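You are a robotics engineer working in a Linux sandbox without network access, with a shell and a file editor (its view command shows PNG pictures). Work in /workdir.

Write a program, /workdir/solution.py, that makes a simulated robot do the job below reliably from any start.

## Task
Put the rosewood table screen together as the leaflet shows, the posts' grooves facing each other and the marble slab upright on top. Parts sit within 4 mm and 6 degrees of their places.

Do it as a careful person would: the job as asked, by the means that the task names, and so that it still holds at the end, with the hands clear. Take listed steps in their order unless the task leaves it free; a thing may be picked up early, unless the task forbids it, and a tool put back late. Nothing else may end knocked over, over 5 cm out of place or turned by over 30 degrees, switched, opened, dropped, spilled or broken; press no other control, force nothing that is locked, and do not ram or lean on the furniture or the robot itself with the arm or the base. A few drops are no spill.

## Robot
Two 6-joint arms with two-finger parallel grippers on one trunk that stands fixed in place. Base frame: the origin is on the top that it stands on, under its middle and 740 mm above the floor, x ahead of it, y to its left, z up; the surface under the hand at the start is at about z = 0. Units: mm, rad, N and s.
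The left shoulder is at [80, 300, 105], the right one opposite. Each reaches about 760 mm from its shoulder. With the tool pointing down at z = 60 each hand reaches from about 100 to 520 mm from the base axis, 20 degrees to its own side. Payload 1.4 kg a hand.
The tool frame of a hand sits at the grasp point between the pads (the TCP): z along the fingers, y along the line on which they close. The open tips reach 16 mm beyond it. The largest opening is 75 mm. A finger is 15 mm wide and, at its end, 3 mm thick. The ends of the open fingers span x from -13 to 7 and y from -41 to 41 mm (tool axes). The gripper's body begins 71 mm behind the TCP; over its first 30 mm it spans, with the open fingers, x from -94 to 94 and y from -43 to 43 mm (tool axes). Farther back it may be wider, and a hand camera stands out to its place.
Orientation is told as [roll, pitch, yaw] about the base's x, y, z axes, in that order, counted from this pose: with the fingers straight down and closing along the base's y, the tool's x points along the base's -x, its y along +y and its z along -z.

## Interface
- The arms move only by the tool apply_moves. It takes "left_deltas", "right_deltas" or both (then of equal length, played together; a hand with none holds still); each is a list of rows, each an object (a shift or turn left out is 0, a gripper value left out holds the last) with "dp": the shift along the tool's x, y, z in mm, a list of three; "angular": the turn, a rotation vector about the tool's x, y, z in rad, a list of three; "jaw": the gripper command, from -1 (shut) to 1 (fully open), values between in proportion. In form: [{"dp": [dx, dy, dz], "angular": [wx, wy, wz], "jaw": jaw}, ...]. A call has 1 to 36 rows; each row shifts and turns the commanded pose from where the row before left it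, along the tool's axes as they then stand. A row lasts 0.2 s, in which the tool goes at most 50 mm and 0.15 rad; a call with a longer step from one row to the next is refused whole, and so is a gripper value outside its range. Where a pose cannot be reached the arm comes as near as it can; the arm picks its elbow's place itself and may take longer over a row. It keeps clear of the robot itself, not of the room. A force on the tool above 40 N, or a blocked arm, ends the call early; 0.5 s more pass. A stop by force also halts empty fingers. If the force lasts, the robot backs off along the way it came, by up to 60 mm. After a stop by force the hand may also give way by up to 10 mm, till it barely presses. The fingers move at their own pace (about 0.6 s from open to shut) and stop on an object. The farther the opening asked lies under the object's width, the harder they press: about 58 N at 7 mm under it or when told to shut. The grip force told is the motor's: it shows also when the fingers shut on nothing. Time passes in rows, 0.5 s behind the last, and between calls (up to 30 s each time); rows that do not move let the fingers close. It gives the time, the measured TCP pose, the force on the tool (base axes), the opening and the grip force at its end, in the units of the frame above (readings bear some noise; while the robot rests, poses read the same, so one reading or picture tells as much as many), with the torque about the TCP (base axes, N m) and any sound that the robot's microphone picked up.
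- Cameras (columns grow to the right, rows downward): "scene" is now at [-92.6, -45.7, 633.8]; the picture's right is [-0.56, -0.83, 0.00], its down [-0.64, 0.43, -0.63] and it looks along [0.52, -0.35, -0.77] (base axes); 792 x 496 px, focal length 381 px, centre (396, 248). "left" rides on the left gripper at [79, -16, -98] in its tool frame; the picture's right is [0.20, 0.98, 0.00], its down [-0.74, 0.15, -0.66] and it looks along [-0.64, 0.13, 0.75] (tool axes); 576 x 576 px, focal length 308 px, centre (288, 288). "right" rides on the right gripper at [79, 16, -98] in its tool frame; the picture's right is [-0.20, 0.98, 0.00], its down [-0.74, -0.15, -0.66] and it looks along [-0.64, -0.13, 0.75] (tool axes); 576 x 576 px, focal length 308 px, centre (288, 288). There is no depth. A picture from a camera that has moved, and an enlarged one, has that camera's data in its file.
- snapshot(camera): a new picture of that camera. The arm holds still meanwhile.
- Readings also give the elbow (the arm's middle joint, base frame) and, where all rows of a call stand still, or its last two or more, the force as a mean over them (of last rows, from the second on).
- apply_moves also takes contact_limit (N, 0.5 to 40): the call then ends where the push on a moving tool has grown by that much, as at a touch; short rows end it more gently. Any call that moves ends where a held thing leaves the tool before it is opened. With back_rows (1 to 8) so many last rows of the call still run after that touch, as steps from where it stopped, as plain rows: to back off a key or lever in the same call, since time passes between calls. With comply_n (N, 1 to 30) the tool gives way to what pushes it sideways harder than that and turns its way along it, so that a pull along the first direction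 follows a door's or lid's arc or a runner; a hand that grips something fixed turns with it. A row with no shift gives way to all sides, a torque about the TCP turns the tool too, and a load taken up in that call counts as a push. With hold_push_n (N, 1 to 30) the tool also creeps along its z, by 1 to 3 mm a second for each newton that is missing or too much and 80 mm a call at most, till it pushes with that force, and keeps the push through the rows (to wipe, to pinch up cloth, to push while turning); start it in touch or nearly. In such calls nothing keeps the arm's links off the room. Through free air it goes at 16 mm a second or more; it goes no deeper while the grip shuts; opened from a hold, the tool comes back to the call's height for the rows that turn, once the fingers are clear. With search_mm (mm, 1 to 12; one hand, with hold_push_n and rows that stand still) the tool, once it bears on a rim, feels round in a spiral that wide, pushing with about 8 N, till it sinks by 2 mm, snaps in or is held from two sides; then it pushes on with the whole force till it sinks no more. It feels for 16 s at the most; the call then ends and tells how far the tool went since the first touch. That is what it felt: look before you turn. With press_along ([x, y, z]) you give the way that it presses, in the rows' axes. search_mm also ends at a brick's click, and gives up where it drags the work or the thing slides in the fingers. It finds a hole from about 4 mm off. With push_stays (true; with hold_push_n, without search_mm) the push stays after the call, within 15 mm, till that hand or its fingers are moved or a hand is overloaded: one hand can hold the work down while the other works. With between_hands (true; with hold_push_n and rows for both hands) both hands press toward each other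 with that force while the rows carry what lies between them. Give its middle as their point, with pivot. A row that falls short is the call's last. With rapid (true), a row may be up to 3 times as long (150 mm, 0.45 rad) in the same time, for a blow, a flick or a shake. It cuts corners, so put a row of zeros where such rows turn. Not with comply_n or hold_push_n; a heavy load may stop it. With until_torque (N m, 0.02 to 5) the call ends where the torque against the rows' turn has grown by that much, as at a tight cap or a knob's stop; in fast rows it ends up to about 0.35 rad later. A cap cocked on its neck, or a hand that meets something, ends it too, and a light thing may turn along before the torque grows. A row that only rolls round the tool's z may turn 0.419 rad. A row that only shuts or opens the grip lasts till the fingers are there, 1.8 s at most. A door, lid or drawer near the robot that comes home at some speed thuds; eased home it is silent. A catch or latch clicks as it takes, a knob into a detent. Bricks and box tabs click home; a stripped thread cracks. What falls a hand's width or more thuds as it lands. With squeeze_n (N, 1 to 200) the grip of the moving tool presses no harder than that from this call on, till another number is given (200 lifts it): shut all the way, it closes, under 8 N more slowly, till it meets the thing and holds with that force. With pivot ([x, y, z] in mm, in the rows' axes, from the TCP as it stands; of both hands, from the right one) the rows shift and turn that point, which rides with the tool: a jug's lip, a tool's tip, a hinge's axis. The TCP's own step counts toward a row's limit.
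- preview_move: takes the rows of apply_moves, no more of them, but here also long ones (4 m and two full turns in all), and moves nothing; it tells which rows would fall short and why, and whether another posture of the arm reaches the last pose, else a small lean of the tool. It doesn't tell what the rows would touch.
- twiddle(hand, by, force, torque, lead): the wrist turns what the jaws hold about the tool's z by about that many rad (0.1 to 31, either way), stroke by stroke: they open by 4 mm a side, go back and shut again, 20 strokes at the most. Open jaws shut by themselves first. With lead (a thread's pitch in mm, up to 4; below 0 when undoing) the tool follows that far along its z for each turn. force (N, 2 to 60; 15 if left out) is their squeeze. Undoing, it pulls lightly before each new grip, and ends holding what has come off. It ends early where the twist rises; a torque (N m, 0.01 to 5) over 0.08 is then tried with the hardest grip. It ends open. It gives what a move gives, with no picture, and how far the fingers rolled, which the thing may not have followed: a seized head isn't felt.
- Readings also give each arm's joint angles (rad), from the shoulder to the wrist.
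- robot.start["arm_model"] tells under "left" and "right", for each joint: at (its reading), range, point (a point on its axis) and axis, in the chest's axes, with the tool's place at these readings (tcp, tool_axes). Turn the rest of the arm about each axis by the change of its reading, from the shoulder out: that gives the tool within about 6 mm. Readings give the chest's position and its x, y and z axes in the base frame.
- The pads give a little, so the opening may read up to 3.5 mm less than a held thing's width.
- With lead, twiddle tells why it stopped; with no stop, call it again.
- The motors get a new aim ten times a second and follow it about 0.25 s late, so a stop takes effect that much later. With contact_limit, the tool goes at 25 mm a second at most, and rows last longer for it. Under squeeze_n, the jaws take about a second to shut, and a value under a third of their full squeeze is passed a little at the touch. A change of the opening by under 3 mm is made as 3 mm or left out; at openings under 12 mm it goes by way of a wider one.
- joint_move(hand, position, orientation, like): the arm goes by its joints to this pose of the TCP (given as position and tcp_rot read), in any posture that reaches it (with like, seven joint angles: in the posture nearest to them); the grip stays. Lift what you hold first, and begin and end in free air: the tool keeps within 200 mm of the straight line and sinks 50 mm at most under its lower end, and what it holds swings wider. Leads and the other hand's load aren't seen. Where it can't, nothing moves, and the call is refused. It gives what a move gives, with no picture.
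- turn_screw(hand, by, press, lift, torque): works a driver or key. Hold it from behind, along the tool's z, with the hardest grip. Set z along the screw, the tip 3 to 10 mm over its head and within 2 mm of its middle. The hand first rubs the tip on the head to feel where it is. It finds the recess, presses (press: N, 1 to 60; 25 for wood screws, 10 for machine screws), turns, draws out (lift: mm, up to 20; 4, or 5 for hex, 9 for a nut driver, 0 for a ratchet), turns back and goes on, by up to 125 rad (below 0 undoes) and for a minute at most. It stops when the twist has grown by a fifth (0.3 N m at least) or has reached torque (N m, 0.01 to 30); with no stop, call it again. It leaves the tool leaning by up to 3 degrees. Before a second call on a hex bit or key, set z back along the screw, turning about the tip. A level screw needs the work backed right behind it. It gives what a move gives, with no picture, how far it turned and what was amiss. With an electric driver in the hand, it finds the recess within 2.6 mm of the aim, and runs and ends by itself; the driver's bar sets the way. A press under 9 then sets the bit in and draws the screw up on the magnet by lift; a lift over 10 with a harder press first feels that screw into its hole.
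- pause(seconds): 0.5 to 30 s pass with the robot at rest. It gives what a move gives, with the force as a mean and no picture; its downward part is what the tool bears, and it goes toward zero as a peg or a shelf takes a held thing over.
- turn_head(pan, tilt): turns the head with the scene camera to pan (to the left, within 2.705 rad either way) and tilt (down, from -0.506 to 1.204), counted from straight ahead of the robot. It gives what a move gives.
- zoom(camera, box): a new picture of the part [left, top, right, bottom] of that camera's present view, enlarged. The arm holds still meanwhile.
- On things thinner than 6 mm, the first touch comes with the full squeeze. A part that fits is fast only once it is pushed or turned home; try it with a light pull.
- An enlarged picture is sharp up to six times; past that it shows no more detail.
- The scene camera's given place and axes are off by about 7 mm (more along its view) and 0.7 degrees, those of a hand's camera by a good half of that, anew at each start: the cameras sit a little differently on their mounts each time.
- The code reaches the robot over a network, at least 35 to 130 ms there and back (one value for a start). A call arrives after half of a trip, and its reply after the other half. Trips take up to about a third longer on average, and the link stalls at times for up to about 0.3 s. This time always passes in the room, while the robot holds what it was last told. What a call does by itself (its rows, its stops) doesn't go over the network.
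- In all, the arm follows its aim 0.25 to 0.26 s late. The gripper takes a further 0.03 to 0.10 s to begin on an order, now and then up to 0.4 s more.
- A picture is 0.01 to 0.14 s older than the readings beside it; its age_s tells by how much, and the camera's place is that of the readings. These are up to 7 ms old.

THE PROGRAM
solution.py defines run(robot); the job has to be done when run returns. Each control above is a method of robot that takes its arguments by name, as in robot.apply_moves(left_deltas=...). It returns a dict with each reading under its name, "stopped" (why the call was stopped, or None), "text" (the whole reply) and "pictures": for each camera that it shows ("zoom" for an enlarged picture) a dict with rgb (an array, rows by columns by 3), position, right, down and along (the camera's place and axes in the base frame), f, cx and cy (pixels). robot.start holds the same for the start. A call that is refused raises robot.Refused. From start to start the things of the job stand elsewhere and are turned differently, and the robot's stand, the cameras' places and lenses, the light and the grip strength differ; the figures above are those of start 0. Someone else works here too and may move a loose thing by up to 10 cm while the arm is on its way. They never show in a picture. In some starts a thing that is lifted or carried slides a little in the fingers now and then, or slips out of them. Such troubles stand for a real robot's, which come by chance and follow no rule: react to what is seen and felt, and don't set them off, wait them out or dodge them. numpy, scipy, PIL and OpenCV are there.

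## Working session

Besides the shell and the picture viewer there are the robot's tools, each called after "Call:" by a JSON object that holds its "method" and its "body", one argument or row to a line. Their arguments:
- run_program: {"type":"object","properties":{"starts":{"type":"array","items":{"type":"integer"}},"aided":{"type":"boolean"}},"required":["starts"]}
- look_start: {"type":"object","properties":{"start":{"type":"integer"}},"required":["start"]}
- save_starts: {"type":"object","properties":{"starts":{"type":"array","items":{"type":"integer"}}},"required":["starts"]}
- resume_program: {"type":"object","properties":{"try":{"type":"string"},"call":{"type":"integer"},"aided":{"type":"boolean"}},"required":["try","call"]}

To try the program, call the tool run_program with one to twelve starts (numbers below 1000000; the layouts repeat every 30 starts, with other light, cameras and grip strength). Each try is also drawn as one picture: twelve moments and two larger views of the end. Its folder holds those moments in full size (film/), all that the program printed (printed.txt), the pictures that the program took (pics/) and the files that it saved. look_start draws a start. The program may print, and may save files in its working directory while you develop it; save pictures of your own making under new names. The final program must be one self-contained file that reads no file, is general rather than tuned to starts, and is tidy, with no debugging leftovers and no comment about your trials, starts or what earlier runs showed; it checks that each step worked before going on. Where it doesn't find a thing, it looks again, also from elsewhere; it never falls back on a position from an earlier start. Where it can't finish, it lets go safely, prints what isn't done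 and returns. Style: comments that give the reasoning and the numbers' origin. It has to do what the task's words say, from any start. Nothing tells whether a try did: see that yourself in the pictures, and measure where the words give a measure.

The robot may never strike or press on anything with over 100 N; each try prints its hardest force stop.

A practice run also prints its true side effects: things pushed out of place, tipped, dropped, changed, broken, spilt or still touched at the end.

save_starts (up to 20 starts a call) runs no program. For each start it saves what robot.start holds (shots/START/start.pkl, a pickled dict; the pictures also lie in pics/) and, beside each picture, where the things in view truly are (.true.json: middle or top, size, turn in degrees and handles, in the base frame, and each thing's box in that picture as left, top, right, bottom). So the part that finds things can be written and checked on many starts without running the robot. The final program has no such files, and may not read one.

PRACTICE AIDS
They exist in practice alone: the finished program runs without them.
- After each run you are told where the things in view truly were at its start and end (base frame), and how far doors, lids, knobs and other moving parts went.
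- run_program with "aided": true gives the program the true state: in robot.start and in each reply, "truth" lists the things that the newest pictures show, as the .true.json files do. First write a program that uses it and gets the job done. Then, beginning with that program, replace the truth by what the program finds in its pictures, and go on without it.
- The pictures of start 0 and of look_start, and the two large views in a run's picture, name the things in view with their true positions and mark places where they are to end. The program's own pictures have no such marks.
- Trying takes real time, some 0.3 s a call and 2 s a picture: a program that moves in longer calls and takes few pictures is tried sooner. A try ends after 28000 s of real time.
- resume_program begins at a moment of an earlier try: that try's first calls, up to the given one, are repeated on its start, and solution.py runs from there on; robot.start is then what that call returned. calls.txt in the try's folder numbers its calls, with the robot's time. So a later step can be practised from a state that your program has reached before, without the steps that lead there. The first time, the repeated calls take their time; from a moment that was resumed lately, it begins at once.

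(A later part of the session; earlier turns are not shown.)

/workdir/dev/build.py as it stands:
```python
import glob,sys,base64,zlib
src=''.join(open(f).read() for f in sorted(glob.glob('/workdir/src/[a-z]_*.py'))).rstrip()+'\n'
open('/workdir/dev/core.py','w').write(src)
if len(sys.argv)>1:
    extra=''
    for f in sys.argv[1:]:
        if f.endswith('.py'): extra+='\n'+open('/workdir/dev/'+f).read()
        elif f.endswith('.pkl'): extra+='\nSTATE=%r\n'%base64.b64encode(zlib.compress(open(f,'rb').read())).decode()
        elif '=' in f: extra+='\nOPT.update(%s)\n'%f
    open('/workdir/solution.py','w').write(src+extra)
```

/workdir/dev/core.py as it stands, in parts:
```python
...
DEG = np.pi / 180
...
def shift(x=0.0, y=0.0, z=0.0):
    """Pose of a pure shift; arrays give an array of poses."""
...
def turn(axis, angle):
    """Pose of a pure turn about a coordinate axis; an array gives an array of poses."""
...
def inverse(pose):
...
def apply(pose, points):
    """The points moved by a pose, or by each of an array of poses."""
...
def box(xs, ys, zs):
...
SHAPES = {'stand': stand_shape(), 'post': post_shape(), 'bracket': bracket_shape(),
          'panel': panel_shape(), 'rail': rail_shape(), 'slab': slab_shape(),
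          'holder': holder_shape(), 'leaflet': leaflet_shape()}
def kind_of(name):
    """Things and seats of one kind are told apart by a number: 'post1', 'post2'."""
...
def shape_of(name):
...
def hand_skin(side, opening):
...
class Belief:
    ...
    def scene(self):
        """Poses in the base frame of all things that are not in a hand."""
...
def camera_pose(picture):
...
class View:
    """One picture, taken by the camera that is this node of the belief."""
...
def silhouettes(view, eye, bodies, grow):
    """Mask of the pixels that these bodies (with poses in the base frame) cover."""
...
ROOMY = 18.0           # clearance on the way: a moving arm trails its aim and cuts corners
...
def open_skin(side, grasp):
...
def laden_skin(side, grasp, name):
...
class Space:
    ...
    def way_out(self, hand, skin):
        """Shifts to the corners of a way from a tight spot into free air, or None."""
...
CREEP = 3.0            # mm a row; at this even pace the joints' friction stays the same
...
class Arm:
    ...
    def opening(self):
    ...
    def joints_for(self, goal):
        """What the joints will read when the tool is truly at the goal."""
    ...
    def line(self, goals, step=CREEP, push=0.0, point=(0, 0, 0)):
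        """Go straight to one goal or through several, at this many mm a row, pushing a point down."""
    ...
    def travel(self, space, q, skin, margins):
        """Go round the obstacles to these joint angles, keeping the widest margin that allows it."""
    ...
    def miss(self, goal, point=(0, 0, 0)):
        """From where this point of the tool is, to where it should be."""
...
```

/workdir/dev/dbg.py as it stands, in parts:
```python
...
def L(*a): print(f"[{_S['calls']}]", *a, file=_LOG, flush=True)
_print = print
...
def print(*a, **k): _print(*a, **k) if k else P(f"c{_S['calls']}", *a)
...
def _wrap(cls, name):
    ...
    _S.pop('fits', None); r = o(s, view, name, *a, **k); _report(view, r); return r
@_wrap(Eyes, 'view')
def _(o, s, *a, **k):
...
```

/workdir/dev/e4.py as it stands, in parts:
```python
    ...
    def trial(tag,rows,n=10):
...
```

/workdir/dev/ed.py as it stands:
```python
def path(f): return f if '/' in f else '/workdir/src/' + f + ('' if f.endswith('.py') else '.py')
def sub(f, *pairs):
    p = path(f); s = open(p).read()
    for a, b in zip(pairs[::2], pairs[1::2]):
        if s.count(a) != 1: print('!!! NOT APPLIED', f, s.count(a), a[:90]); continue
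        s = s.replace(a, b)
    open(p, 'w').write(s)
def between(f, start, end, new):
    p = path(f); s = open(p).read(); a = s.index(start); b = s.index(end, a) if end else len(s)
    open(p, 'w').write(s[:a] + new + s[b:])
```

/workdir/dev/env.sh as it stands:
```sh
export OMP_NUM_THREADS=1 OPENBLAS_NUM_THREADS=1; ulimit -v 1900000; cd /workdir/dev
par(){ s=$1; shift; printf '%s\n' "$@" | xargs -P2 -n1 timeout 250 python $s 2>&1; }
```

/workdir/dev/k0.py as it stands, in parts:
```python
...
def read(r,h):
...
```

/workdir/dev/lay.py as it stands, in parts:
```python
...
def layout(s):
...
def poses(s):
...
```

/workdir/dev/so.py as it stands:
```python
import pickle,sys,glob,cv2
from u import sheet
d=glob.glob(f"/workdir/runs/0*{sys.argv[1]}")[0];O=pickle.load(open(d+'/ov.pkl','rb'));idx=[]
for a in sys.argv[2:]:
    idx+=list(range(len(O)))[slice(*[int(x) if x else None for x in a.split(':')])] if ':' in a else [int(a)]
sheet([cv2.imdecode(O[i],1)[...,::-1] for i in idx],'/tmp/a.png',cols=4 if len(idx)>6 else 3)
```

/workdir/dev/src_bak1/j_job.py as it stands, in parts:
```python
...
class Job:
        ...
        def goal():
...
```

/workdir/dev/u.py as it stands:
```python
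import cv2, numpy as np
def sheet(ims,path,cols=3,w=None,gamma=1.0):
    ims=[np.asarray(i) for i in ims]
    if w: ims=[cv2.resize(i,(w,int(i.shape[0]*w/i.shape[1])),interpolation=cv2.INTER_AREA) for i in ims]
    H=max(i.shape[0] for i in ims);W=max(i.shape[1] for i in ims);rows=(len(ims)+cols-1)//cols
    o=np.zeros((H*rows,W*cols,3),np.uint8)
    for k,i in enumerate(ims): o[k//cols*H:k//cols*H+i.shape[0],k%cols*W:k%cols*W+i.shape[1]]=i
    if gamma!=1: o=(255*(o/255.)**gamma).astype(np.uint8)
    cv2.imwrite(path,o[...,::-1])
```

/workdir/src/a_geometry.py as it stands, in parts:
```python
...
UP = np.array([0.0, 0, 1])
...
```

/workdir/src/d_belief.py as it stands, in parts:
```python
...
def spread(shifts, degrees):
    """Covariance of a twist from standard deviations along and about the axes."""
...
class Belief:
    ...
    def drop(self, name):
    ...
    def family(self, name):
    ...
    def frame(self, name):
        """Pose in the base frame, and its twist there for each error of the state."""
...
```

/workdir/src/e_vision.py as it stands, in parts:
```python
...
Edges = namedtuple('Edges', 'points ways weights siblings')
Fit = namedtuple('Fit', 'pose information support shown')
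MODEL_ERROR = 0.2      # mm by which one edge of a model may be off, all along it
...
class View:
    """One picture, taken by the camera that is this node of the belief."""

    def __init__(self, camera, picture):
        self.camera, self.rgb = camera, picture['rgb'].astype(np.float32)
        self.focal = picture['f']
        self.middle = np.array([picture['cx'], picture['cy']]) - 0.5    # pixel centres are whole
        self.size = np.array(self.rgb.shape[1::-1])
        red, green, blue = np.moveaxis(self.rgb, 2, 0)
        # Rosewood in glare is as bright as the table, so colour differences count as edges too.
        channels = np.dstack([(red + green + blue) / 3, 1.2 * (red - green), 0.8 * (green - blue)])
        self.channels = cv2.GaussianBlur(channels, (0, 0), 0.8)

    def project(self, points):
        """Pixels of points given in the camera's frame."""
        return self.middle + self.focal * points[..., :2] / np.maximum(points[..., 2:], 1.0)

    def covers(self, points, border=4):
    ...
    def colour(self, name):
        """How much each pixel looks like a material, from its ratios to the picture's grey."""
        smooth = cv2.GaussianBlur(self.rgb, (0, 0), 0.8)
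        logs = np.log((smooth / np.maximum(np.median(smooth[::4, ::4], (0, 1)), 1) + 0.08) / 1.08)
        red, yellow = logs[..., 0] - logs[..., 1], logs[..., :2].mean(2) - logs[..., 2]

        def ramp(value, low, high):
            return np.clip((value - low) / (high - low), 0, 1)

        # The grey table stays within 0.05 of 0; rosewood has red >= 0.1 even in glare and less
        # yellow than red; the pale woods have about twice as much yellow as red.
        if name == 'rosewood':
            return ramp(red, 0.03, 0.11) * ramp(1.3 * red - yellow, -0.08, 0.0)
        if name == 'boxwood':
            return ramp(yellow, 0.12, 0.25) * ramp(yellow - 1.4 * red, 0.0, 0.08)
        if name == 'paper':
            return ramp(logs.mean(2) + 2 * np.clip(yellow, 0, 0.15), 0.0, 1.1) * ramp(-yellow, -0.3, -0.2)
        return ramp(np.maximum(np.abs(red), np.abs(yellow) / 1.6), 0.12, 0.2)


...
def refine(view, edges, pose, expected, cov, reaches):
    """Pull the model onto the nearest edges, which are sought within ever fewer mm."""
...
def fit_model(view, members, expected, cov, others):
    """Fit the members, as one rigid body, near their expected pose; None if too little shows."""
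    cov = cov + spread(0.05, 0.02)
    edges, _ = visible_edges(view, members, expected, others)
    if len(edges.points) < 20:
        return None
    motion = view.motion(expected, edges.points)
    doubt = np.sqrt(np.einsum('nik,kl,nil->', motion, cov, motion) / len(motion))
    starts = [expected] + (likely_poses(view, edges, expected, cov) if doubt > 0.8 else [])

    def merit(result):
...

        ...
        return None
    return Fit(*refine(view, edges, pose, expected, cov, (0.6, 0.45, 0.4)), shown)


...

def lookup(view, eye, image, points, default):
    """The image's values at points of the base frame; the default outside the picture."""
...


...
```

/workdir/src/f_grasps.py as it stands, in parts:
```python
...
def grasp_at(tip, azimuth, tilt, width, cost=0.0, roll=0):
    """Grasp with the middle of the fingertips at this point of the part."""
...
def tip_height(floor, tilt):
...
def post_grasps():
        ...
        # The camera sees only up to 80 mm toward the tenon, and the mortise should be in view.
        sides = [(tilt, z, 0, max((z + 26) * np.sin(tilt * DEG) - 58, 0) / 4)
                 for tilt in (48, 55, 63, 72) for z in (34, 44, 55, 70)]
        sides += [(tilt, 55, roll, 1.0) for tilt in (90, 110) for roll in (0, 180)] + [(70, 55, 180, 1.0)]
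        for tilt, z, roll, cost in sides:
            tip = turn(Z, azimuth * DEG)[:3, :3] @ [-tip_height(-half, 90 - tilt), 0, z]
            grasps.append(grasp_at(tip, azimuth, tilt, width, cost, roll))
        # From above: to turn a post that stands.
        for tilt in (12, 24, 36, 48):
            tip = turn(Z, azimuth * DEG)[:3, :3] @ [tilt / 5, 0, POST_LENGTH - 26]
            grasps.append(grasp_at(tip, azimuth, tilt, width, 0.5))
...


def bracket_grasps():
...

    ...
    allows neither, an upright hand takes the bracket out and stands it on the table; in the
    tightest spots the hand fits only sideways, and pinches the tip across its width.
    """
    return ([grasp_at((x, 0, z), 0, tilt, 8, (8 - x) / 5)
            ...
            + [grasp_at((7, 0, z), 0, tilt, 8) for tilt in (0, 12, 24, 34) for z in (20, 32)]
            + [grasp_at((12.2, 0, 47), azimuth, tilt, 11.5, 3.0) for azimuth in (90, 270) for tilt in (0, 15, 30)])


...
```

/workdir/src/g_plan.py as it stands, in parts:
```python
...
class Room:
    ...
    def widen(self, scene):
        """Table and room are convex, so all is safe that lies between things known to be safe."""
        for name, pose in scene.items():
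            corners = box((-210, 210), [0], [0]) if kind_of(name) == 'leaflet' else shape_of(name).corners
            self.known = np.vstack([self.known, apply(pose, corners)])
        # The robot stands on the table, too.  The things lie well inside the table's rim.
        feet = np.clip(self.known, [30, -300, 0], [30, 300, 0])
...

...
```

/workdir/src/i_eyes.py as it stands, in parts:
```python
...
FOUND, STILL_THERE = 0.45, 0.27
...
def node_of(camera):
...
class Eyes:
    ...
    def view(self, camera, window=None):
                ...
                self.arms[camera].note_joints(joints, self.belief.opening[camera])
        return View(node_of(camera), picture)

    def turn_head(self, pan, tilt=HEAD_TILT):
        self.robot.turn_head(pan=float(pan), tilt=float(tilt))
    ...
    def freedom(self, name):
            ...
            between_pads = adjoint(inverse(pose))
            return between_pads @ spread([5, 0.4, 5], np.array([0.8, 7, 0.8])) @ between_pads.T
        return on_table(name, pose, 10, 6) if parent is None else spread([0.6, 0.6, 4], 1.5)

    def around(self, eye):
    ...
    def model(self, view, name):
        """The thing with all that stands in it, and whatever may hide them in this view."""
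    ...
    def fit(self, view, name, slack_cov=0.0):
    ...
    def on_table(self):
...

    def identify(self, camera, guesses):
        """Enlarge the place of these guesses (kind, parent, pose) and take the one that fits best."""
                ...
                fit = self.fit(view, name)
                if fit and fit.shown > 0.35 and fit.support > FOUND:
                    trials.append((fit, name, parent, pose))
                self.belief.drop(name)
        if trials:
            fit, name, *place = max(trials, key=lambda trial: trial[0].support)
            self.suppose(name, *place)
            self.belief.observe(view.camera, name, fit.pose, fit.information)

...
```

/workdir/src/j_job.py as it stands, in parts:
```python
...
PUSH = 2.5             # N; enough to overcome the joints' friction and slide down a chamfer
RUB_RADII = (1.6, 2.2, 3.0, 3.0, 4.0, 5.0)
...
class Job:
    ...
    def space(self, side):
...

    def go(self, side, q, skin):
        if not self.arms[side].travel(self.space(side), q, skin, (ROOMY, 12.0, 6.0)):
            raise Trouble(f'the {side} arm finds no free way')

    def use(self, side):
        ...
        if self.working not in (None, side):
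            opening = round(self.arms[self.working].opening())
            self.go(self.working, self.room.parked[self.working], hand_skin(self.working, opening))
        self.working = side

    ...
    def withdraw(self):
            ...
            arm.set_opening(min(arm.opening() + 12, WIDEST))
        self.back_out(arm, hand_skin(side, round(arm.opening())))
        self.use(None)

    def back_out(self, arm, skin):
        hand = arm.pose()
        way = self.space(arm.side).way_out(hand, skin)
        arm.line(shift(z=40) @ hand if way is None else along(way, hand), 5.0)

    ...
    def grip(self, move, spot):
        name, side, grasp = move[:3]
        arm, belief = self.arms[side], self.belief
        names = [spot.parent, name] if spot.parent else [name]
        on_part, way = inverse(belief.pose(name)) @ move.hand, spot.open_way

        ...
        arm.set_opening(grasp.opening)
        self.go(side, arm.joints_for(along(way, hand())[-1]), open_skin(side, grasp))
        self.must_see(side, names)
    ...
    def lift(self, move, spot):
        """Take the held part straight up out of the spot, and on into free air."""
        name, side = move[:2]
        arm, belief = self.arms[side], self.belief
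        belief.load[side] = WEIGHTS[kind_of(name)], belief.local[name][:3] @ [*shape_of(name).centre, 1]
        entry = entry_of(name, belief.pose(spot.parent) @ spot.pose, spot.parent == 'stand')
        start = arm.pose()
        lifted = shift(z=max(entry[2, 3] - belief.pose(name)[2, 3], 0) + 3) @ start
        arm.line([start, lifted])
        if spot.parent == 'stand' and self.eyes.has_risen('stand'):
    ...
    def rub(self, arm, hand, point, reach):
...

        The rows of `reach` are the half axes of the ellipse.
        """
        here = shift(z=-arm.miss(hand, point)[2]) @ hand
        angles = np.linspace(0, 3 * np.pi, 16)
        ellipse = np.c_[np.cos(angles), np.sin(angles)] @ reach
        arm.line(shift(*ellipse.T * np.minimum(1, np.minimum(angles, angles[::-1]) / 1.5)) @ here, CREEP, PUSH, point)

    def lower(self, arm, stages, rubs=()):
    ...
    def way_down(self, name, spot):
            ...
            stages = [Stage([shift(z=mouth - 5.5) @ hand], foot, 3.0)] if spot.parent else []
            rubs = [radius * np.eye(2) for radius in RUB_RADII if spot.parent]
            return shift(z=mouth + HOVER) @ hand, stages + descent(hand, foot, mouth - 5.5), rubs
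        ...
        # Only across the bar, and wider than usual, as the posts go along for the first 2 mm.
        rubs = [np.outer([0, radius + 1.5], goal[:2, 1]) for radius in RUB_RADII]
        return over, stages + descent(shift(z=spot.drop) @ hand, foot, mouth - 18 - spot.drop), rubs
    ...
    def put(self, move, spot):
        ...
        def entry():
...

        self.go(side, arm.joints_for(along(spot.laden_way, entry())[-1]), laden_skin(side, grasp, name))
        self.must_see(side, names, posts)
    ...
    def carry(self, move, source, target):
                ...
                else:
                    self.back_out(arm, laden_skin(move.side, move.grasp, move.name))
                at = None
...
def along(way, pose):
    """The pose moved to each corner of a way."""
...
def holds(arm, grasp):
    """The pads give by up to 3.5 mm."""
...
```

```bash
cd /workdir/dev; . ./env.sh; cp -r ../src src_bak3; python - <<'E'
from ed import *
sub('f_grasps.py', """    tightest spots the hand fits only sideways, and pinches the tip across its width.
""","""    tightest spots the hand fits only sideways, and pinches the waist, whose edges are parallel.
""",
"""[grasp_at((12.2, 0, 47), azimuth, tilt, 11.5, 3.0) for azimuth in (90, 270) for tilt in (0, 15, 30)])""",
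"""[grasp_at((6.2, 0, 21), azimuth, tilt, 23.6, 3.0) for azimuth in (90, 270) for tilt in (0, 15, 30)])""")
sub('g_plan.py', """        for name, pose in scene.items():
            corners = box((-210, 210), [0], [0]) if kind_of(name) == 'leaflet' else shape_of(name).corners
            self.known = np.vstack([self.known, apply(pose, corners)])
""","""        middle = np.mean([pose[:3, 3] for name, pose in scene.items() if kind_of(name) != 'leaflet'], 0)
        for name, pose in scene.items():
            if kind_of(name) != 'leaflet':
                self.known = np.vstack([self.known, apply(pose, shape_of(name).corners)])
            elif abs(inverse(pose)[0] @ [*middle, 1]) < 300:    # not the leaflet of the next kit
                self.known = np.vstack([self.known, apply(pose, box((-210, 210), [0], [0]))])
""")
E
python build.py; python - <<'E'
from t5 import *
for s in range(30):
    P=poses(s);m=np.mean([p[:3,3] for n,p in P.items() if kind_of(n)!='leaflet'],0)
    ls=[t for t in layout(s) if t['name']=='leaflet']
    print(s,[round(abs(inverse(shift(*t['centre'][:2])@turn(Z,t['yaw']*DEG))[0]@[*m,1])) for t in ls],end='; ')
E
par t5.py 2 7 15 17 18 26
```

```text
0 [23]; 1 [93]; 2 [115]; 3 [132]; 4 [66]; 5 []; 6 [39]; 7 []; 8 [237]; 9 []; 10 [210]; 11 [170]; 12 []; 13 []; 14 []; 15 [152]; 16 []; 17 [67]; 18 [234]; 19 []; 20 []; 21 [246]; 22 []; 23 []; 24 []; 25 [190]; 26 [191]; 27 [83]; 28 []; 29 [55]; 2 16s 438MB 13 S:r>(300,-180,180)t0 p2:rt55 p1:rt63 p1:rt48 b3:rt10 b4:rt10 b1:r>(130,-100,-45)t30 b1:rt10 b2:r>(130,-70,0)t15 b2:rt0 panel:rt22d8 rail:rt30 slab:rt58
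7 21s 487MB 13 S:r>(360,-240,-15)t0 p2:rt55 p1:rt63 p1:rt48 b1:rt55 b3:rt10 b2:r>(160,-130,-15)t24 b2:rt0 b4:r>(130,-100,-90)t15 b4:rt0 panel:rt22d8 rail:rt30 slab:rt58
15 27s 454MB 16 rail:r>(340,-70,45)t0 S:r>(320,-160,0)t0 p1:rt55 p2:rt70 p2:rt48 b1:l>(190,-70,15)t24 b1:rt55 b2:r>(160,-70,30)t30 b2:rt55 b3:r>(190,-70,-15)t30 b3:rt0 b4:r>(100,-100,-30)t15 b4:rt0 panel:rt22d8 rail:rt22d4 slab:rt58
17 28s 485MB 17 rail:r>(430,-520,15)t15 S:r>(340,-400,-60)t0 p1:rt63 p1:rt48 p2:rt63 p2:rt48 b1:rt55 b2:r>(190,-190,0)t24 b2:rt55 b3:r>(190,-190,120)t24 b3:rt0 S:r>(320,-420,-45)t44 b4:r>(190,-220,-105)t30 b4:rt0 panel:rt22d8 rail:rt15 slab:rt50
18 20s 479MB 16 S:r>(300,-360,-45)t0 p2:rt63 p1:r>(374,-509,50)t0 p1:rt55 p1:rt48 b1:r>(220,-220,-15)t24 b1:rt55 b2:r>(310,-160,105)t12 b2:rt0 b3:r>(340,-130,-45)t30 b3:rt0 b4:r>(190,-220,-15)t30 b4:rt30 panel:rt22d8 rail:rt30 slab:rt58
26 20s 435MB 14 S:r>(240,-80,-105)t0 p2:rt55 p1:rt63 p1:rt48 b1:rt20 b2:l>(130,50,-30)t24 b2:rt0 b3:l>(100,140,-120)t12 b3:lt30 b4:l>(130,50,-15)t0 b4:rt0 panel:rt22d8 rail:rt30 slab:rt58
```

```bash
cd /workdir/dev; . ./env.sh; sed -i 's/\[\*middle, 1\]) < 300:/[*middle, 1]) < 340:/' ../src/g_plan.py; python so.py 22_start15 30 38 39 40 42 49; cp /tmp/a.png /tmp/b.png; python so.py 22_start2 113 115 130 136 141 142; python -c "
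from PIL import Image
a=Image.open('/tmp/b.png');b=Image.open('/tmp/a.png');c=Image.new('RGB',(a.width+b.width,a.height));c.paste(a,(0,0));c.paste(b,(a.width,0));c.resize((c.width*3//4,c.height*3//4)).save('/tmp/a.png')"; cat off.py; grep -n "def on_table" -A14 ../src/*.py | head -40
```

```text
import os,pickle,glob,json
os.chdir('/tmp')
exec(open('/workdir/dev/core.py').read()+open('/workdir/dev/dbg.py').read())
os.chdir('/workdir/dev')
from rp import pic
from u import sheet
def state(run,c):
    d=glob.glob(f'/workdir/runs/0*{run}')[0]
    return d,_restore(pickle.load(open(f'{d}/state_{c}.pkl','rb')),None)
def show(idx=None,cols=4): sheet([cv2.imdecode(o,1)[...,::-1] for o in (_OV if idx is None else [_OV[i] for i in idx])],'/tmp/a.png',cols=cols)
../src/d_belief.py:28:def on_table(name, pose, millimetres, degrees):
../src/d_belief.py-29-    """Covariance, in its own frame, of a thing that can only shift and turn on the table."""
../src/d_belief.py-30-    into = adjoint(make_pose(pose[:3, :3].T, shape_of(name).centre))
../src/d_belief.py-31-    return into @ spread([millimetres, millimetres, 0.1], np.array([0.05, 0.05, degrees])) @ into.T
../src/d_belief.py-32-
../src/d_belief.py-33-
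../src/d_belief.py-34-class Belief:
../src/d_belief.py-35-    """An error-state Kalman filter over a tree of frames.
../src/d_belief.py-36-
../src/d_belief.py-37-    Cameras and things are nodes with a pose relative to a parent: the base (None), a hand, the
../src/d_belief.py-38-    head, the holder or the stand.  A hand's pose follows from its arm's base, the joint readings
../src/d_belief.py-39-    and the error terms above.  One fit of a thing in a picture corrects everything on the way between the two.
../src/d_belief.py-40-    """
../src/d_belief.py-41-
../src/d_belief.py-42-    def __init__(self):
--
../src/i_eyes.py:136:    def on_table(self):
../src/i_eyes.py-137-        return [name for name in self.belief.things() if self.belief.parent[name] is None and kind_of(name) != 'leaflet']
../src/i_eyes.py-138-
../src/i_eyes.py-139-    def review(self):
../src/i_eyes.py-140-        """Look again at all that is known, and forget what has gone."""
../src/i_eyes.py-141-        for name in self.on_table():
../src/i_eyes.py-142-            view = self.view_of('scene', [name])
../src/i_eyes.py-143-            if self.recognise(view, name) is False:
../src/i_eyes.py-144-                self.forget(name)
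../src/i_eyes.py-145-                continue
../src/i_eyes.py-146-            # Parts that stand in it are partly hidden: good enough to count them, not to measure them.
../src/i_eyes.py-147-            for member in self.belief.family(name)[1:]:
../src/i_eyes.py-148-                if verdict(self.fit(view, member)) is False and self.recognise(view, member) is False:
../src/i_eyes.py-149-                    self.forget(member)
../src/i_eyes.py-150-
```

View /tmp/a.png

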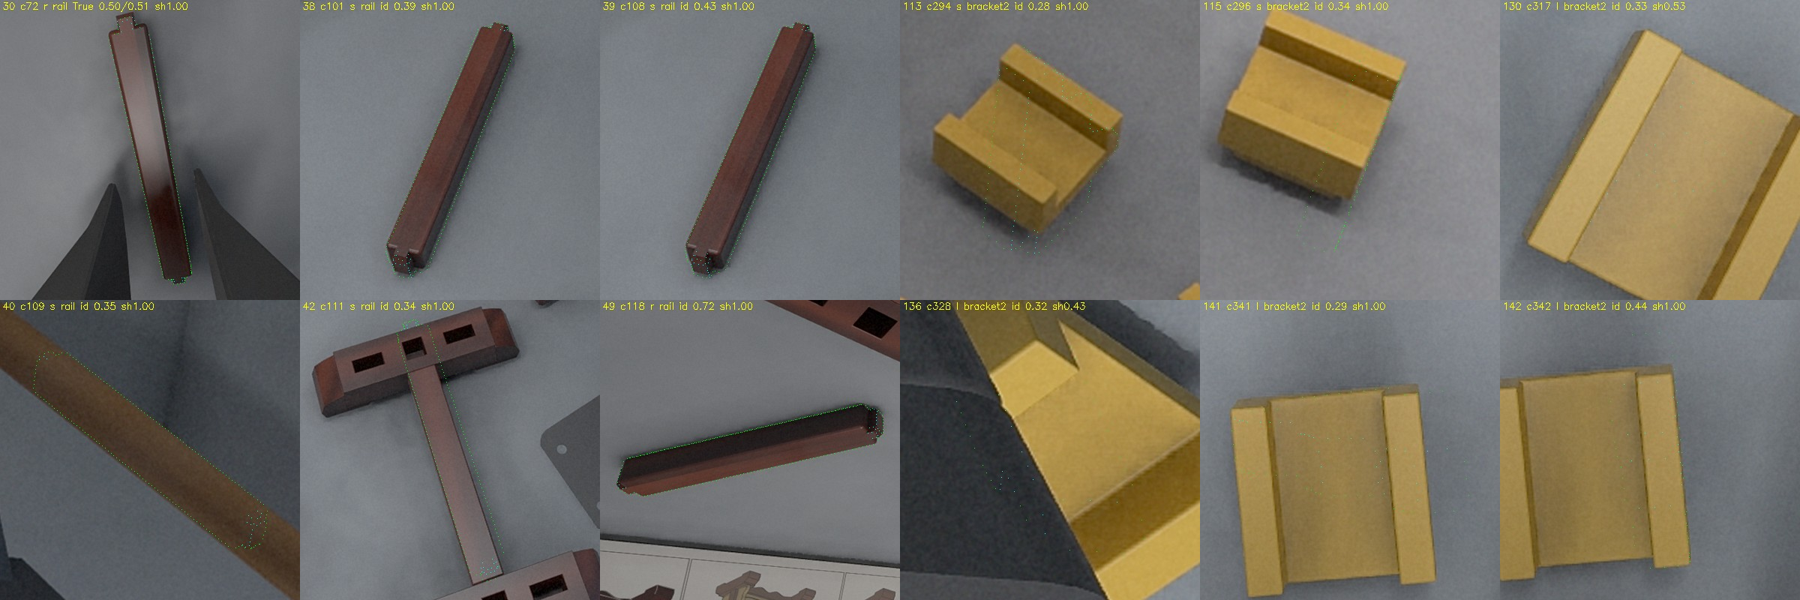

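```bash
cd /workdir/dev; . ./env.sh; python build.py; cat rp.py | head -30; ls ../runs/022_start2/pics | head -8; ls ../runs/022_start2/pics | wc -l; cat > c1.py <<'E'
from off import *
from lay import poses
import pickle
def logs(v):
    smooth = cv2.GaussianBlur(v.rgb, (0, 0), 0.8)
    l=np.log((smooth / np.maximum(np.median(smooth[::4, ::4], (0, 1)), 1) + 0.08) / 1.08)
    return l[..., 0] - l[..., 1], l[..., :2].mean(2) - l[..., 2]
for s in range(0,30,2):
    r=pickle.load(open(f'/workdir/shots/{s}/start.pkl','rb'));P=poses(s);p=r['pictures']['scene'];v=View('s',p);eye=camera_pose(p)
    red,yel=logs(v)
    H=silhouettes(v,eye,[(SHAPES['holder'],P['holder'])],0);S=silhouettes(v,eye,[(SHAPES['slab'],P['slab'])],4)
    m=cv2.erode(H.astype(np.uint8),np.ones((5,5)))>0;m&=~S
    _print(s,'yellow pct',np.percentile(yel[m],[5,25,50,65,75,85,95]).round(2).tolist(),'red',np.percentile(red[m],[5,50,95]).round(2).tolist())
E
python c1.py
```

```text
import json,cv2,glob,pickle,numpy as np
def pic(f):
    d=json.load(open(f[:-4]+'.json'));d['rgb']=cv2.imread(f)[...,::-1];return d
def rundir(n): return glob.glob(f'/workdir/runs/{int(n):03d}_*')[0]
000_left.json
000_left.png
000_right.json
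000_right.png
000_scene.json
000_scene.png
004_right.json
004_right.png
394Traceback (most recent call last):
  File "/workdir/dev/c1.py", line 13, in <module>
    _print(s,'yellow pct',np.percentile(yel[m],[5,25,50,65,75,85,95]).round(2).tolist(),'red',np.percentile(red[m],[5,50,95]).round(2).tolist())
    ^^^^^^
NameError: name '_print' is not defined. Did you mean: 'print'?
```

```bash
cd /workdir/dev; . ./env.sh; sed -i 's/^from rp import pic/from rp import pic\npr=_print/' off.py; cat > c1.py <<'E'
from off import *
from lay import poses
import pickle
def logs(v):
    smooth = cv2.GaussianBlur(v.rgb, (0, 0), 0.8)
    l=np.log((smooth / np.maximum(np.median(smooth[::4, ::4], (0, 1)), 1) + 0.08) / 1.08)
    return l[..., 0] - l[..., 1], l[..., :2].mean(2) - l[..., 2]
ims=[]
for s in range(0,30,3):
    r=pickle.load(open(f'/workdir/shots/{s}/start.pkl','rb'));P=poses(s);p=r['pictures']['scene'];v=View('s',p);eye=camera_pose(p)
    red,yel=logs(v)
    H=silhouettes(v,eye,[(SHAPES['holder'],P['holder'])],0);S=silhouettes(v,eye,[(SHAPES['slab'],P['slab'])],4)
    m=cv2.erode(H.astype(np.uint8),np.ones((5,5)))>0;m&=~S
    if m.sum()<100: continue
    pr(s,'yellow pct',np.percentile(yel[m],[5,25,50,65,75,85,95]).round(2).tolist(),'red',np.percentile(red[m],[5,50,95]).round(2).tolist())
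    y,x=np.argwhere(H).mean(0).astype(int);x=max(x,70);y=min(max(y,70),420)
    c=lambda a:cv2.resize(a[y-70:y+70,x-70:x+70],None,fx=2,fy=2,interpolation=0)
    g=lambda a:np.dstack([np.clip(a*255,0,255)]*3).astype(np.uint8)
    ims.append(np.vstack([c(v.rgb.astype(np.uint8)),c(g(yel)),c(g((yel-1.5*red)*2))]))
cv2.imwrite('/tmp/a.png',np.hstack(ims[:6])[...,::-1])
E
python c1.py
```

```text
0 yellow pct [0.38, 0.41, 0.46, 0.59, 0.69, 0.82, 1.07] red [0.18, 0.22, 0.38]
3 yellow pct [0.26, 0.46, 0.51, 0.59, 0.69, 0.8, 0.94] red [0.1, 0.22, 0.33]
6 yellow pct [0.47, 0.51, 0.59, 0.68, 0.74, 0.84, 1.07] red [0.24, 0.28, 0.43]
9 yellow pct [0.38, 0.44, 0.51, 0.64, 0.73, 0.82, 0.94] red [0.17, 0.24, 0.35]
12 yellow pct [0.32, 0.35, 0.41, 0.47, 0.57, 0.73, 1.01] red [0.18, 0.21, 0.39]
15 yellow pct [0.36, 0.39, 0.45, 0.51, 0.58, 0.72, 0.96] red [0.17, 0.21, 0.36]
18 yellow pct [0.28, 0.34, 0.38, 0.47, 0.55, 0.7, 1.01] red [0.13, 0.19, 0.36]
21 yellow pct [0.41, 0.44, 0.53, 0.63, 0.73, 0.85, 0.98] red [0.21, 0.25, 0.38]
24 yellow pct [0.39, 0.44, 0.48, 0.61, 0.71, 0.83, 1.12] red [0.19, 0.24, 0.43]
27 yellow pct [0.03, 0.52, 0.65, 0.83, 0.92, 0.99, 1.1] red [0.0, 0.26, 0.39]
```

View /tmp/a.png

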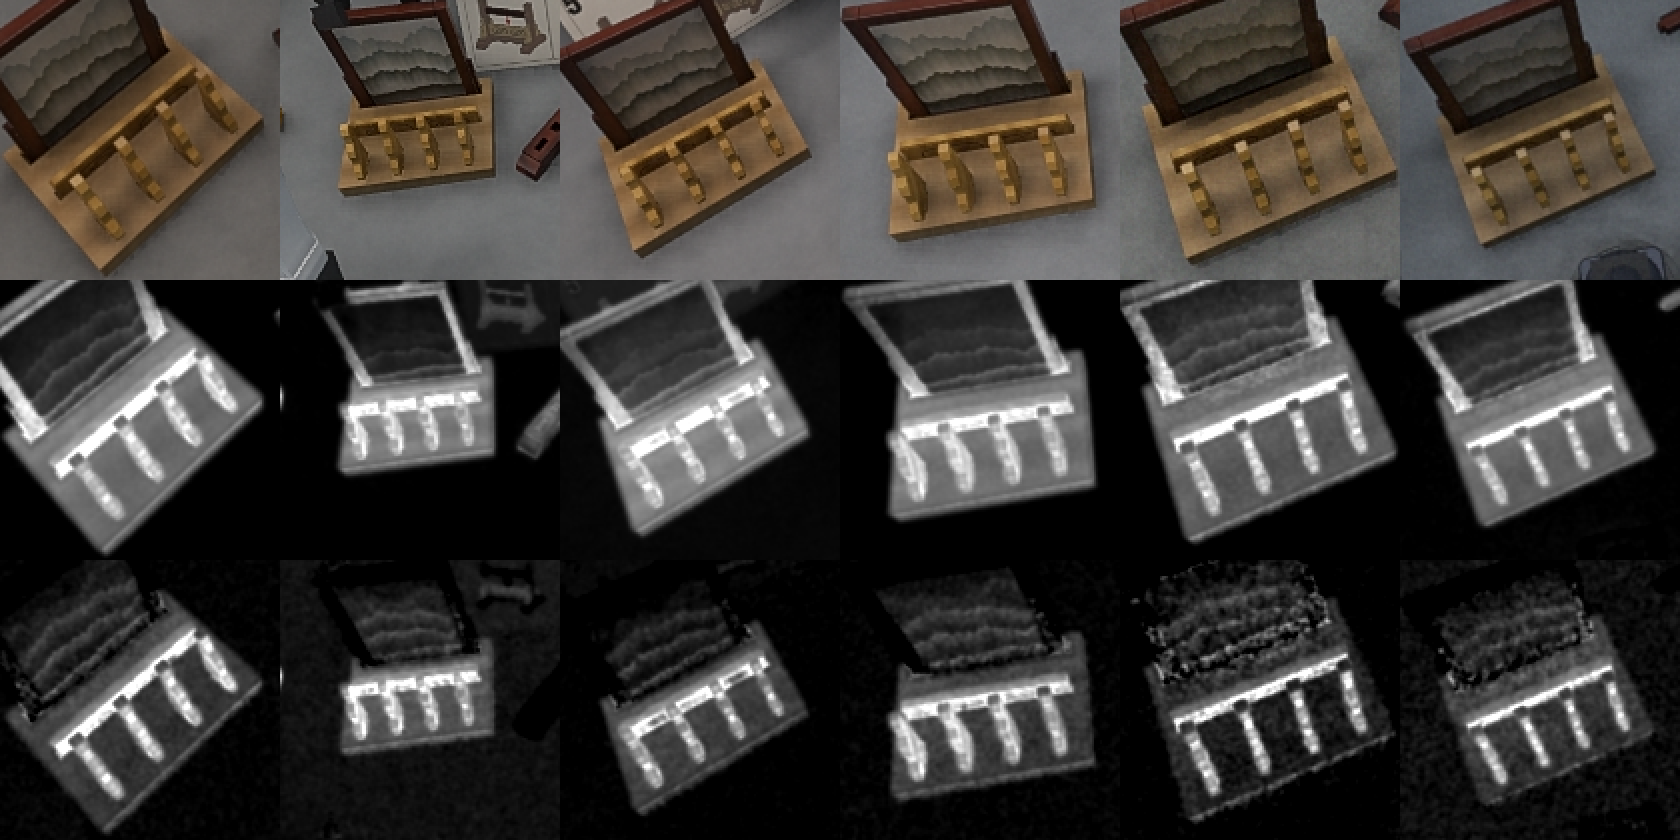

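```bash
cd /workdir/dev; . ./env.sh; python - <<'E'
from ed import *
# --- vision: grey reference, evidence, colour match
sub('e_vision.py', "Fit = namedtuple('Fit', 'pose information support shown')", "Fit = namedtuple('Fit', 'pose information support shown size')",
"""    return Fit(*refine(view, edges, pose, expected, cov, (0.6, 0.45, 0.4)), shown)""",
"""    return Fit(*refine(view, edges, pose, expected, cov, (0.6, 0.45, 0.4)), shown, edges.weights.sum())""",
"""    \"\"\"One picture, taken by the camera that is this node of the belief.\"\"\"

    def __init__(self, camera, picture):
        self.camera, self.rgb = camera, picture['rgb'].astype(np.float32)
""","""    \"\"\"One picture, taken by the camera that is this node of the belief.

    A whole picture is mostly grey table and wall; an enlarged one is told what grey looks like.
    \"\"\"

    def __init__(self, camera, picture, grey=None):
        self.camera, self.rgb = camera, picture['rgb'].astype(np.float32)
        self.grey = np.maximum(np.median(self.rgb[::4, ::4], (0, 1)), 1) if grey is None else grey
""",
"""        smooth = cv2.GaussianBlur(self.rgb, (0, 0), 0.8)
        logs = np.log((smooth / np.maximum(np.median(smooth[::4, ::4], (0, 1)), 1) + 0.08) / 1.08)
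""","""        logs = np.log((cv2.GaussianBlur(self.rgb, (0, 0), 0.8) / self.grey + 0.08) / 1.08)
""",
"""        if name == 'paper':
            return ramp(logs.mean(2) + 2 * np.clip(yellow, 0, 0.15), 0.0, 1.1) * ramp(-yellow, -0.3, -0.2)
        return ramp(np.maximum(np.abs(red), np.abs(yellow) / 1.6), 0.12, 0.2)
""","""        return ramp(logs.mean(2) + 2 * np.clip(yellow, 0, 0.15), 0.0, 1.1) * ramp(-yellow, -0.3, -0.2)    # paper
""",
"""def lookup(view, eye, image, points, default):""",
"""def colour_match(view, shape, pose, others):
    \"\"\"How well a thing's colour fills its outline and ends there: 1 at best, 0 by chance.

    The poses of the thing and of the other bodies are in the camera's frame.
    \"\"\"
    looks, free = view.colour(shape.colour), ~silhouettes(view, np.eye(4), others, 2)
    own, wider = (silhouettes(view, np.eye(4), [(shape, pose)], int(grow * view.focal / pose[2, 3])) for grow in (0, 6))
    inside, beside = looks[own & free], looks[wider & ~own & free]
    return (inside.sum() + 1) / (inside.size + 1) - beside.sum() / (beside.size + 1)


def lookup(view, eye, image, points, default):""")
sub('i_eyes.py', "        return View(node_of(camera), picture)\n\n    def turn_head", "        return View(node_of(camera), picture, window and self.lenses[camera].grey)\n\n    def turn_head",
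"""            return between_pads @ spread([5, 0.4, 5], np.array([0.8, 7, 0.8])) @ between_pads.T
        return on_table(name, pose, 10, 6) if parent is None else spread([0.6, 0.6, 4], 1.5)
""","""            return between_pads @ spread([7, 0.5, 7], np.array([2.5, 8, 2.5])) @ between_pads.T
        if parent is None:
            return on_table(name, pose, 10, 6)
        return spread([0.6, 0.8, 4], np.array([6 if parent == 'holder' else 1.5, 1.5, 1.5]))    # the slots are wide
""",
"""                if fit and fit.shown > 0.35 and fit.support > FOUND:
                    trials.append((fit, name, parent, pose))
                self.belief.drop(name)
        if trials:
            fit, name, *place = max(trials, key=lambda trial: trial[0].support)
""","""                if fit and fit.shown > 0.35 and self.credit(view, name, fit) > FOUND:
                    trials.append((fit, name, parent, pose))
                self.belief.drop(name)
        if trials:
            # Each edge that is found speaks for a model, and each that is missing against it.
            fit, name, *place = max(trials, key=lambda trial: (trial[0].support - STILL_THERE) * trial[0].size)
""",
"""    def identify(self, camera, guesses):""",
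"""    def credit(self, view, name, fit):
        \"\"\"The support of a fit, raised or lowered by how well the colours agree with it.\"\"\"
        members, others = self.model(view, name)
        others = [(shape, fit.pose @ place) for shape, place in members[1:]] + [other[:2] for other in others]
        return fit.support + 0.4 * (colour_match(view, shape_of(name), fit.pose, others) - 0.7)

    def identify(self, camera, guesses):""")
# --- job
sub('j_job.py', """        The rows of `reach` are the half axes of the ellipse.
        \"\"\"
        here = shift(z=-arm.miss(hand, point)[2]) @ hand
        angles = np.linspace(0, 3 * np.pi, 16)
        ellipse = np.c_[np.cos(angles), np.sin(angles)] @ reach
        arm.line(shift(*ellipse.T * np.minimum(1, np.minimum(angles, angles[::-1]) / 1.5)) @ here, CREEP, PUSH, point)
""","""        The rows of `reach` are the half axes of an ellipse and a twist, each as (x, y, degrees).
        \"\"\"
        here = shift(z=-arm.miss(hand, point)[2]) @ hand
        angles, middle = np.linspace(0, 3 * np.pi, 16), shift(*here[:3] @ [*point, 1])
        ease = np.minimum(1, np.minimum(angles, angles[::-1]) / 1.5)
        x, y, yaw = ease * (np.c_[np.cos(angles), np.sin(angles), np.sin(angles * 5 / 3)] @ reach).T
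        arm.line(shift(x, y) @ middle @ turn(Z, yaw * DEG) @ inverse(middle) @ here, CREEP, PUSH, point)
""",
"rubs = [radius * np.eye(2) for radius in RUB_RADII if spot.parent]", "rubs = [radius * np.diag([1, 1, 1.3]) for radius in RUB_RADII if spot.parent]",
"rubs = [np.outer([0, radius + 1.5], goal[:2, 1]) for radius in RUB_RADII]", "rubs = [np.outer([0, radius + 1.5, 0], goal[:3, 1]) for radius in RUB_RADII]",
"""        start = arm.pose()
        lifted = shift(z=max(entry[2, 3] - belief.pose(name)[2, 3], 0) + 3) @ start
""","""        start, way = arm.pose(), belief.pose(name)[:3, Z] if spot.parent == 'holder' else UP    # it may lean there
        lifted = shift(*way * (max(entry[2, 3] - belief.pose(name)[2, 3], 0) + 3)) @ start
""",
"""    def go(self, side, q, skin):
        if not self.arms[side].travel(self.space(side), q, skin, (ROOMY, 12.0, 6.0)):
""","""    def skin(self, side):
        \"\"\"The hand as it is now, with what it holds.\"\"\"
        held = [apply(self.belief.local[name], shape_of(name).skin) for name in self.belief.family(side)[1:]]
        return np.vstack([hand_skin(side, round(self.arms[side].opening())), *held])

    def go(self, side, q):
        if not self.arms[side].travel(self.space(side), q, self.skin(side), (ROOMY, 12.0, 6.0)):
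""",
"""            opening = round(self.arms[self.working].opening())
            self.go(self.working, self.room.parked[self.working], hand_skin(self.working, opening))
""","""            self.go(self.working, self.room.parked[self.working])
""",
"self.back_out(arm, hand_skin(side, round(arm.opening())))", "self.back_out(arm)",
"""    def back_out(self, arm, skin):
        hand = arm.pose()
        way = self.space(arm.side).way_out(hand, skin)
""","""    def back_out(self, arm):
        hand = arm.pose()
        way = self.space(arm.side).way_out(hand, self.skin(arm.side))
""",
"self.go(side, arm.joints_for(along(way, hand())[-1]), open_skin(side, grasp))", "self.go(side, arm.joints_for(along(way, hand())[-1]))",
"self.go(side, arm.joints_for(along(spot.laden_way, entry())[-1]), laden_skin(side, grasp, name))", "self.go(side, arm.joints_for(along(spot.laden_way, entry())[-1]))",
"self.back_out(arm, laden_skin(move.side, move.grasp, move.name))", "self.back_out(arm)",
"""        name, side, grasp = move[:3]
        arm, belief = self.arms[side], self.belief
        names = [name, spot.parent] if spot.parent else [name]
""","""        name, side = move[:2]
        arm, belief = self.arms[side], self.belief
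        names = [name, spot.parent] if spot.parent else [name]
""")
sub('f_grasps.py', """        sides = [(tilt, z, 0, max((z + 26) * np.sin(tilt * DEG) - 58, 0) / 4)
                 for tilt in (48, 55, 63, 72) for z in (34, 44, 55, 70)]
        sides += [(tilt, 55, roll, 1.0) for tilt in (90, 110) for roll in (0, 180)] + [(70, 55, 180, 1.0)]
        for tilt, z, roll, cost in sides:
            tip = turn(Z, azimuth * DEG)[:3, :3] @ [-tip_height(-half, 90 - tilt), 0, z]
            grasps.append(grasp_at(tip, azimuth, tilt, width, cost, roll))
""","""        sides = [(tilt, z, 0, max((z + 26) * np.sin(tilt * DEG) - 58, 0) / 4)
                 for tilt in (48, 55, 63, 72) for z in (34, 44, 55, 70)]
        sides += [(tilt, 55, roll, 1.0) for tilt in (90, 110) for roll in (0, 180)] + [(70, 55, 180, 1.0)]
        for tilt, z, roll, cost in sides:
            # Where no table is in the way, the fingers reach right past the post for a firmer hold.
            for past, extra in [(-tip_height(-half, 90 - tilt), 0.5)] + [(12, 0)] * (tilt < 70 and z < 60):
                tip = turn(Z, azimuth * DEG)[:3, :3] @ [past, 0, z]
                grasps.append(grasp_at(tip, azimuth, tilt, width, cost + extra, roll))
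""")
s=open('dbg.py').read()
s=s.replace("@_wrap(Eyes, 'view')","""@_wrap(Eyes, 'credit')
def _(o, s, view, name, fit):
    r = o(s, view, name, fit); L(f'    credit {name} support {fit.support:.2f} match {(r - fit.support) / 0.4 + 0.7:.2f} size {fit.size:.0f}'); return r
@_wrap(Eyes, 'view')""")
open('dbg.py','w').write(s)
E
grep -n "def family" -A6 ../src/d_belief.py; grep -n "def things" -A6 ../src/d_belief.py; grep -n "def shift" -A8 ../src/a_geometry.py; python build.py; par t5.py 12 6 9 3
```

```text
77:    def family(self, name):
78-        return [name] + [other for other in self.things() if self.parent[other] == name]
79-
80-    def scene(self):
81-        """Poses in the base frame of all things that are not in a hand."""
82-        return {name: self.pose(name) for name in self.things() if self.parent[name] not in SIDES}
83-
74:    def things(self):
75-        return [name for name in self.parent if kind_of(name) in SHAPES]
76-
77-    def family(self, name):
78-        return [name] + [other for other in self.things() if self.parent[other] == name]
79-
80-    def scene(self):
39:def shift(x=0.0, y=0.0, z=0.0):
40-    """Pose of a pure shift; arrays give an array of poses."""
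41-    place = np.stack(np.broadcast_arrays(x, y, z), -1)
42-    pose = np.tile(np.eye(4), place.shape[:-1] + (1, 1))
43-    pose[..., :3, 3] = place
44-    return pose
45-
46-
47-def turn(axis, angle):
12 20s 485MB 11 S:r>(200,-500,-90)t0 p1:rt63 p2:rt63 p2:rt48 b1:rt10 b2:rt10 b3:rt10 b4:rt10 panel:rt22d8 rail:rt30 slab:rt58
6 21s 511MB 13 S:r>(320,-360,-45)t0 p1:rt63 p2:rt63 p2:rt48 b1:rt55 b2:rt55 b3:r>(250,-70,-30)t42 b3:rt0 b4:r>(250,-10,135)t42 b4:rt0 panel:rt22d8 rail:rt30 slab:rt58
9 18s 468MB 11 S:r>(320,-160,0)t0 p2:rt55 p1:rt63 p1:rt48 b1:rt30 b2:rt30 b3:lt55 b4:lt48 panel:rt22d8 rail:rt22 slab:rt58
3 22s 451MB 13 S:r>(260,0,-90)t0 p1:rt63 p2:rt63 p2:rt48 b1:lt55 b2:lt48 b3:l>(160,50,-45)t42 b3:rt0 b4:l>(220,230,-90)t42 b4:lt0 panel:lt30d16 rail:rt30 slab:rt82
```

```bash
cd /workdir/dev; . ./env.sh; python build.py dbg.py maxtroubles=3
```

```text
(no output)
```

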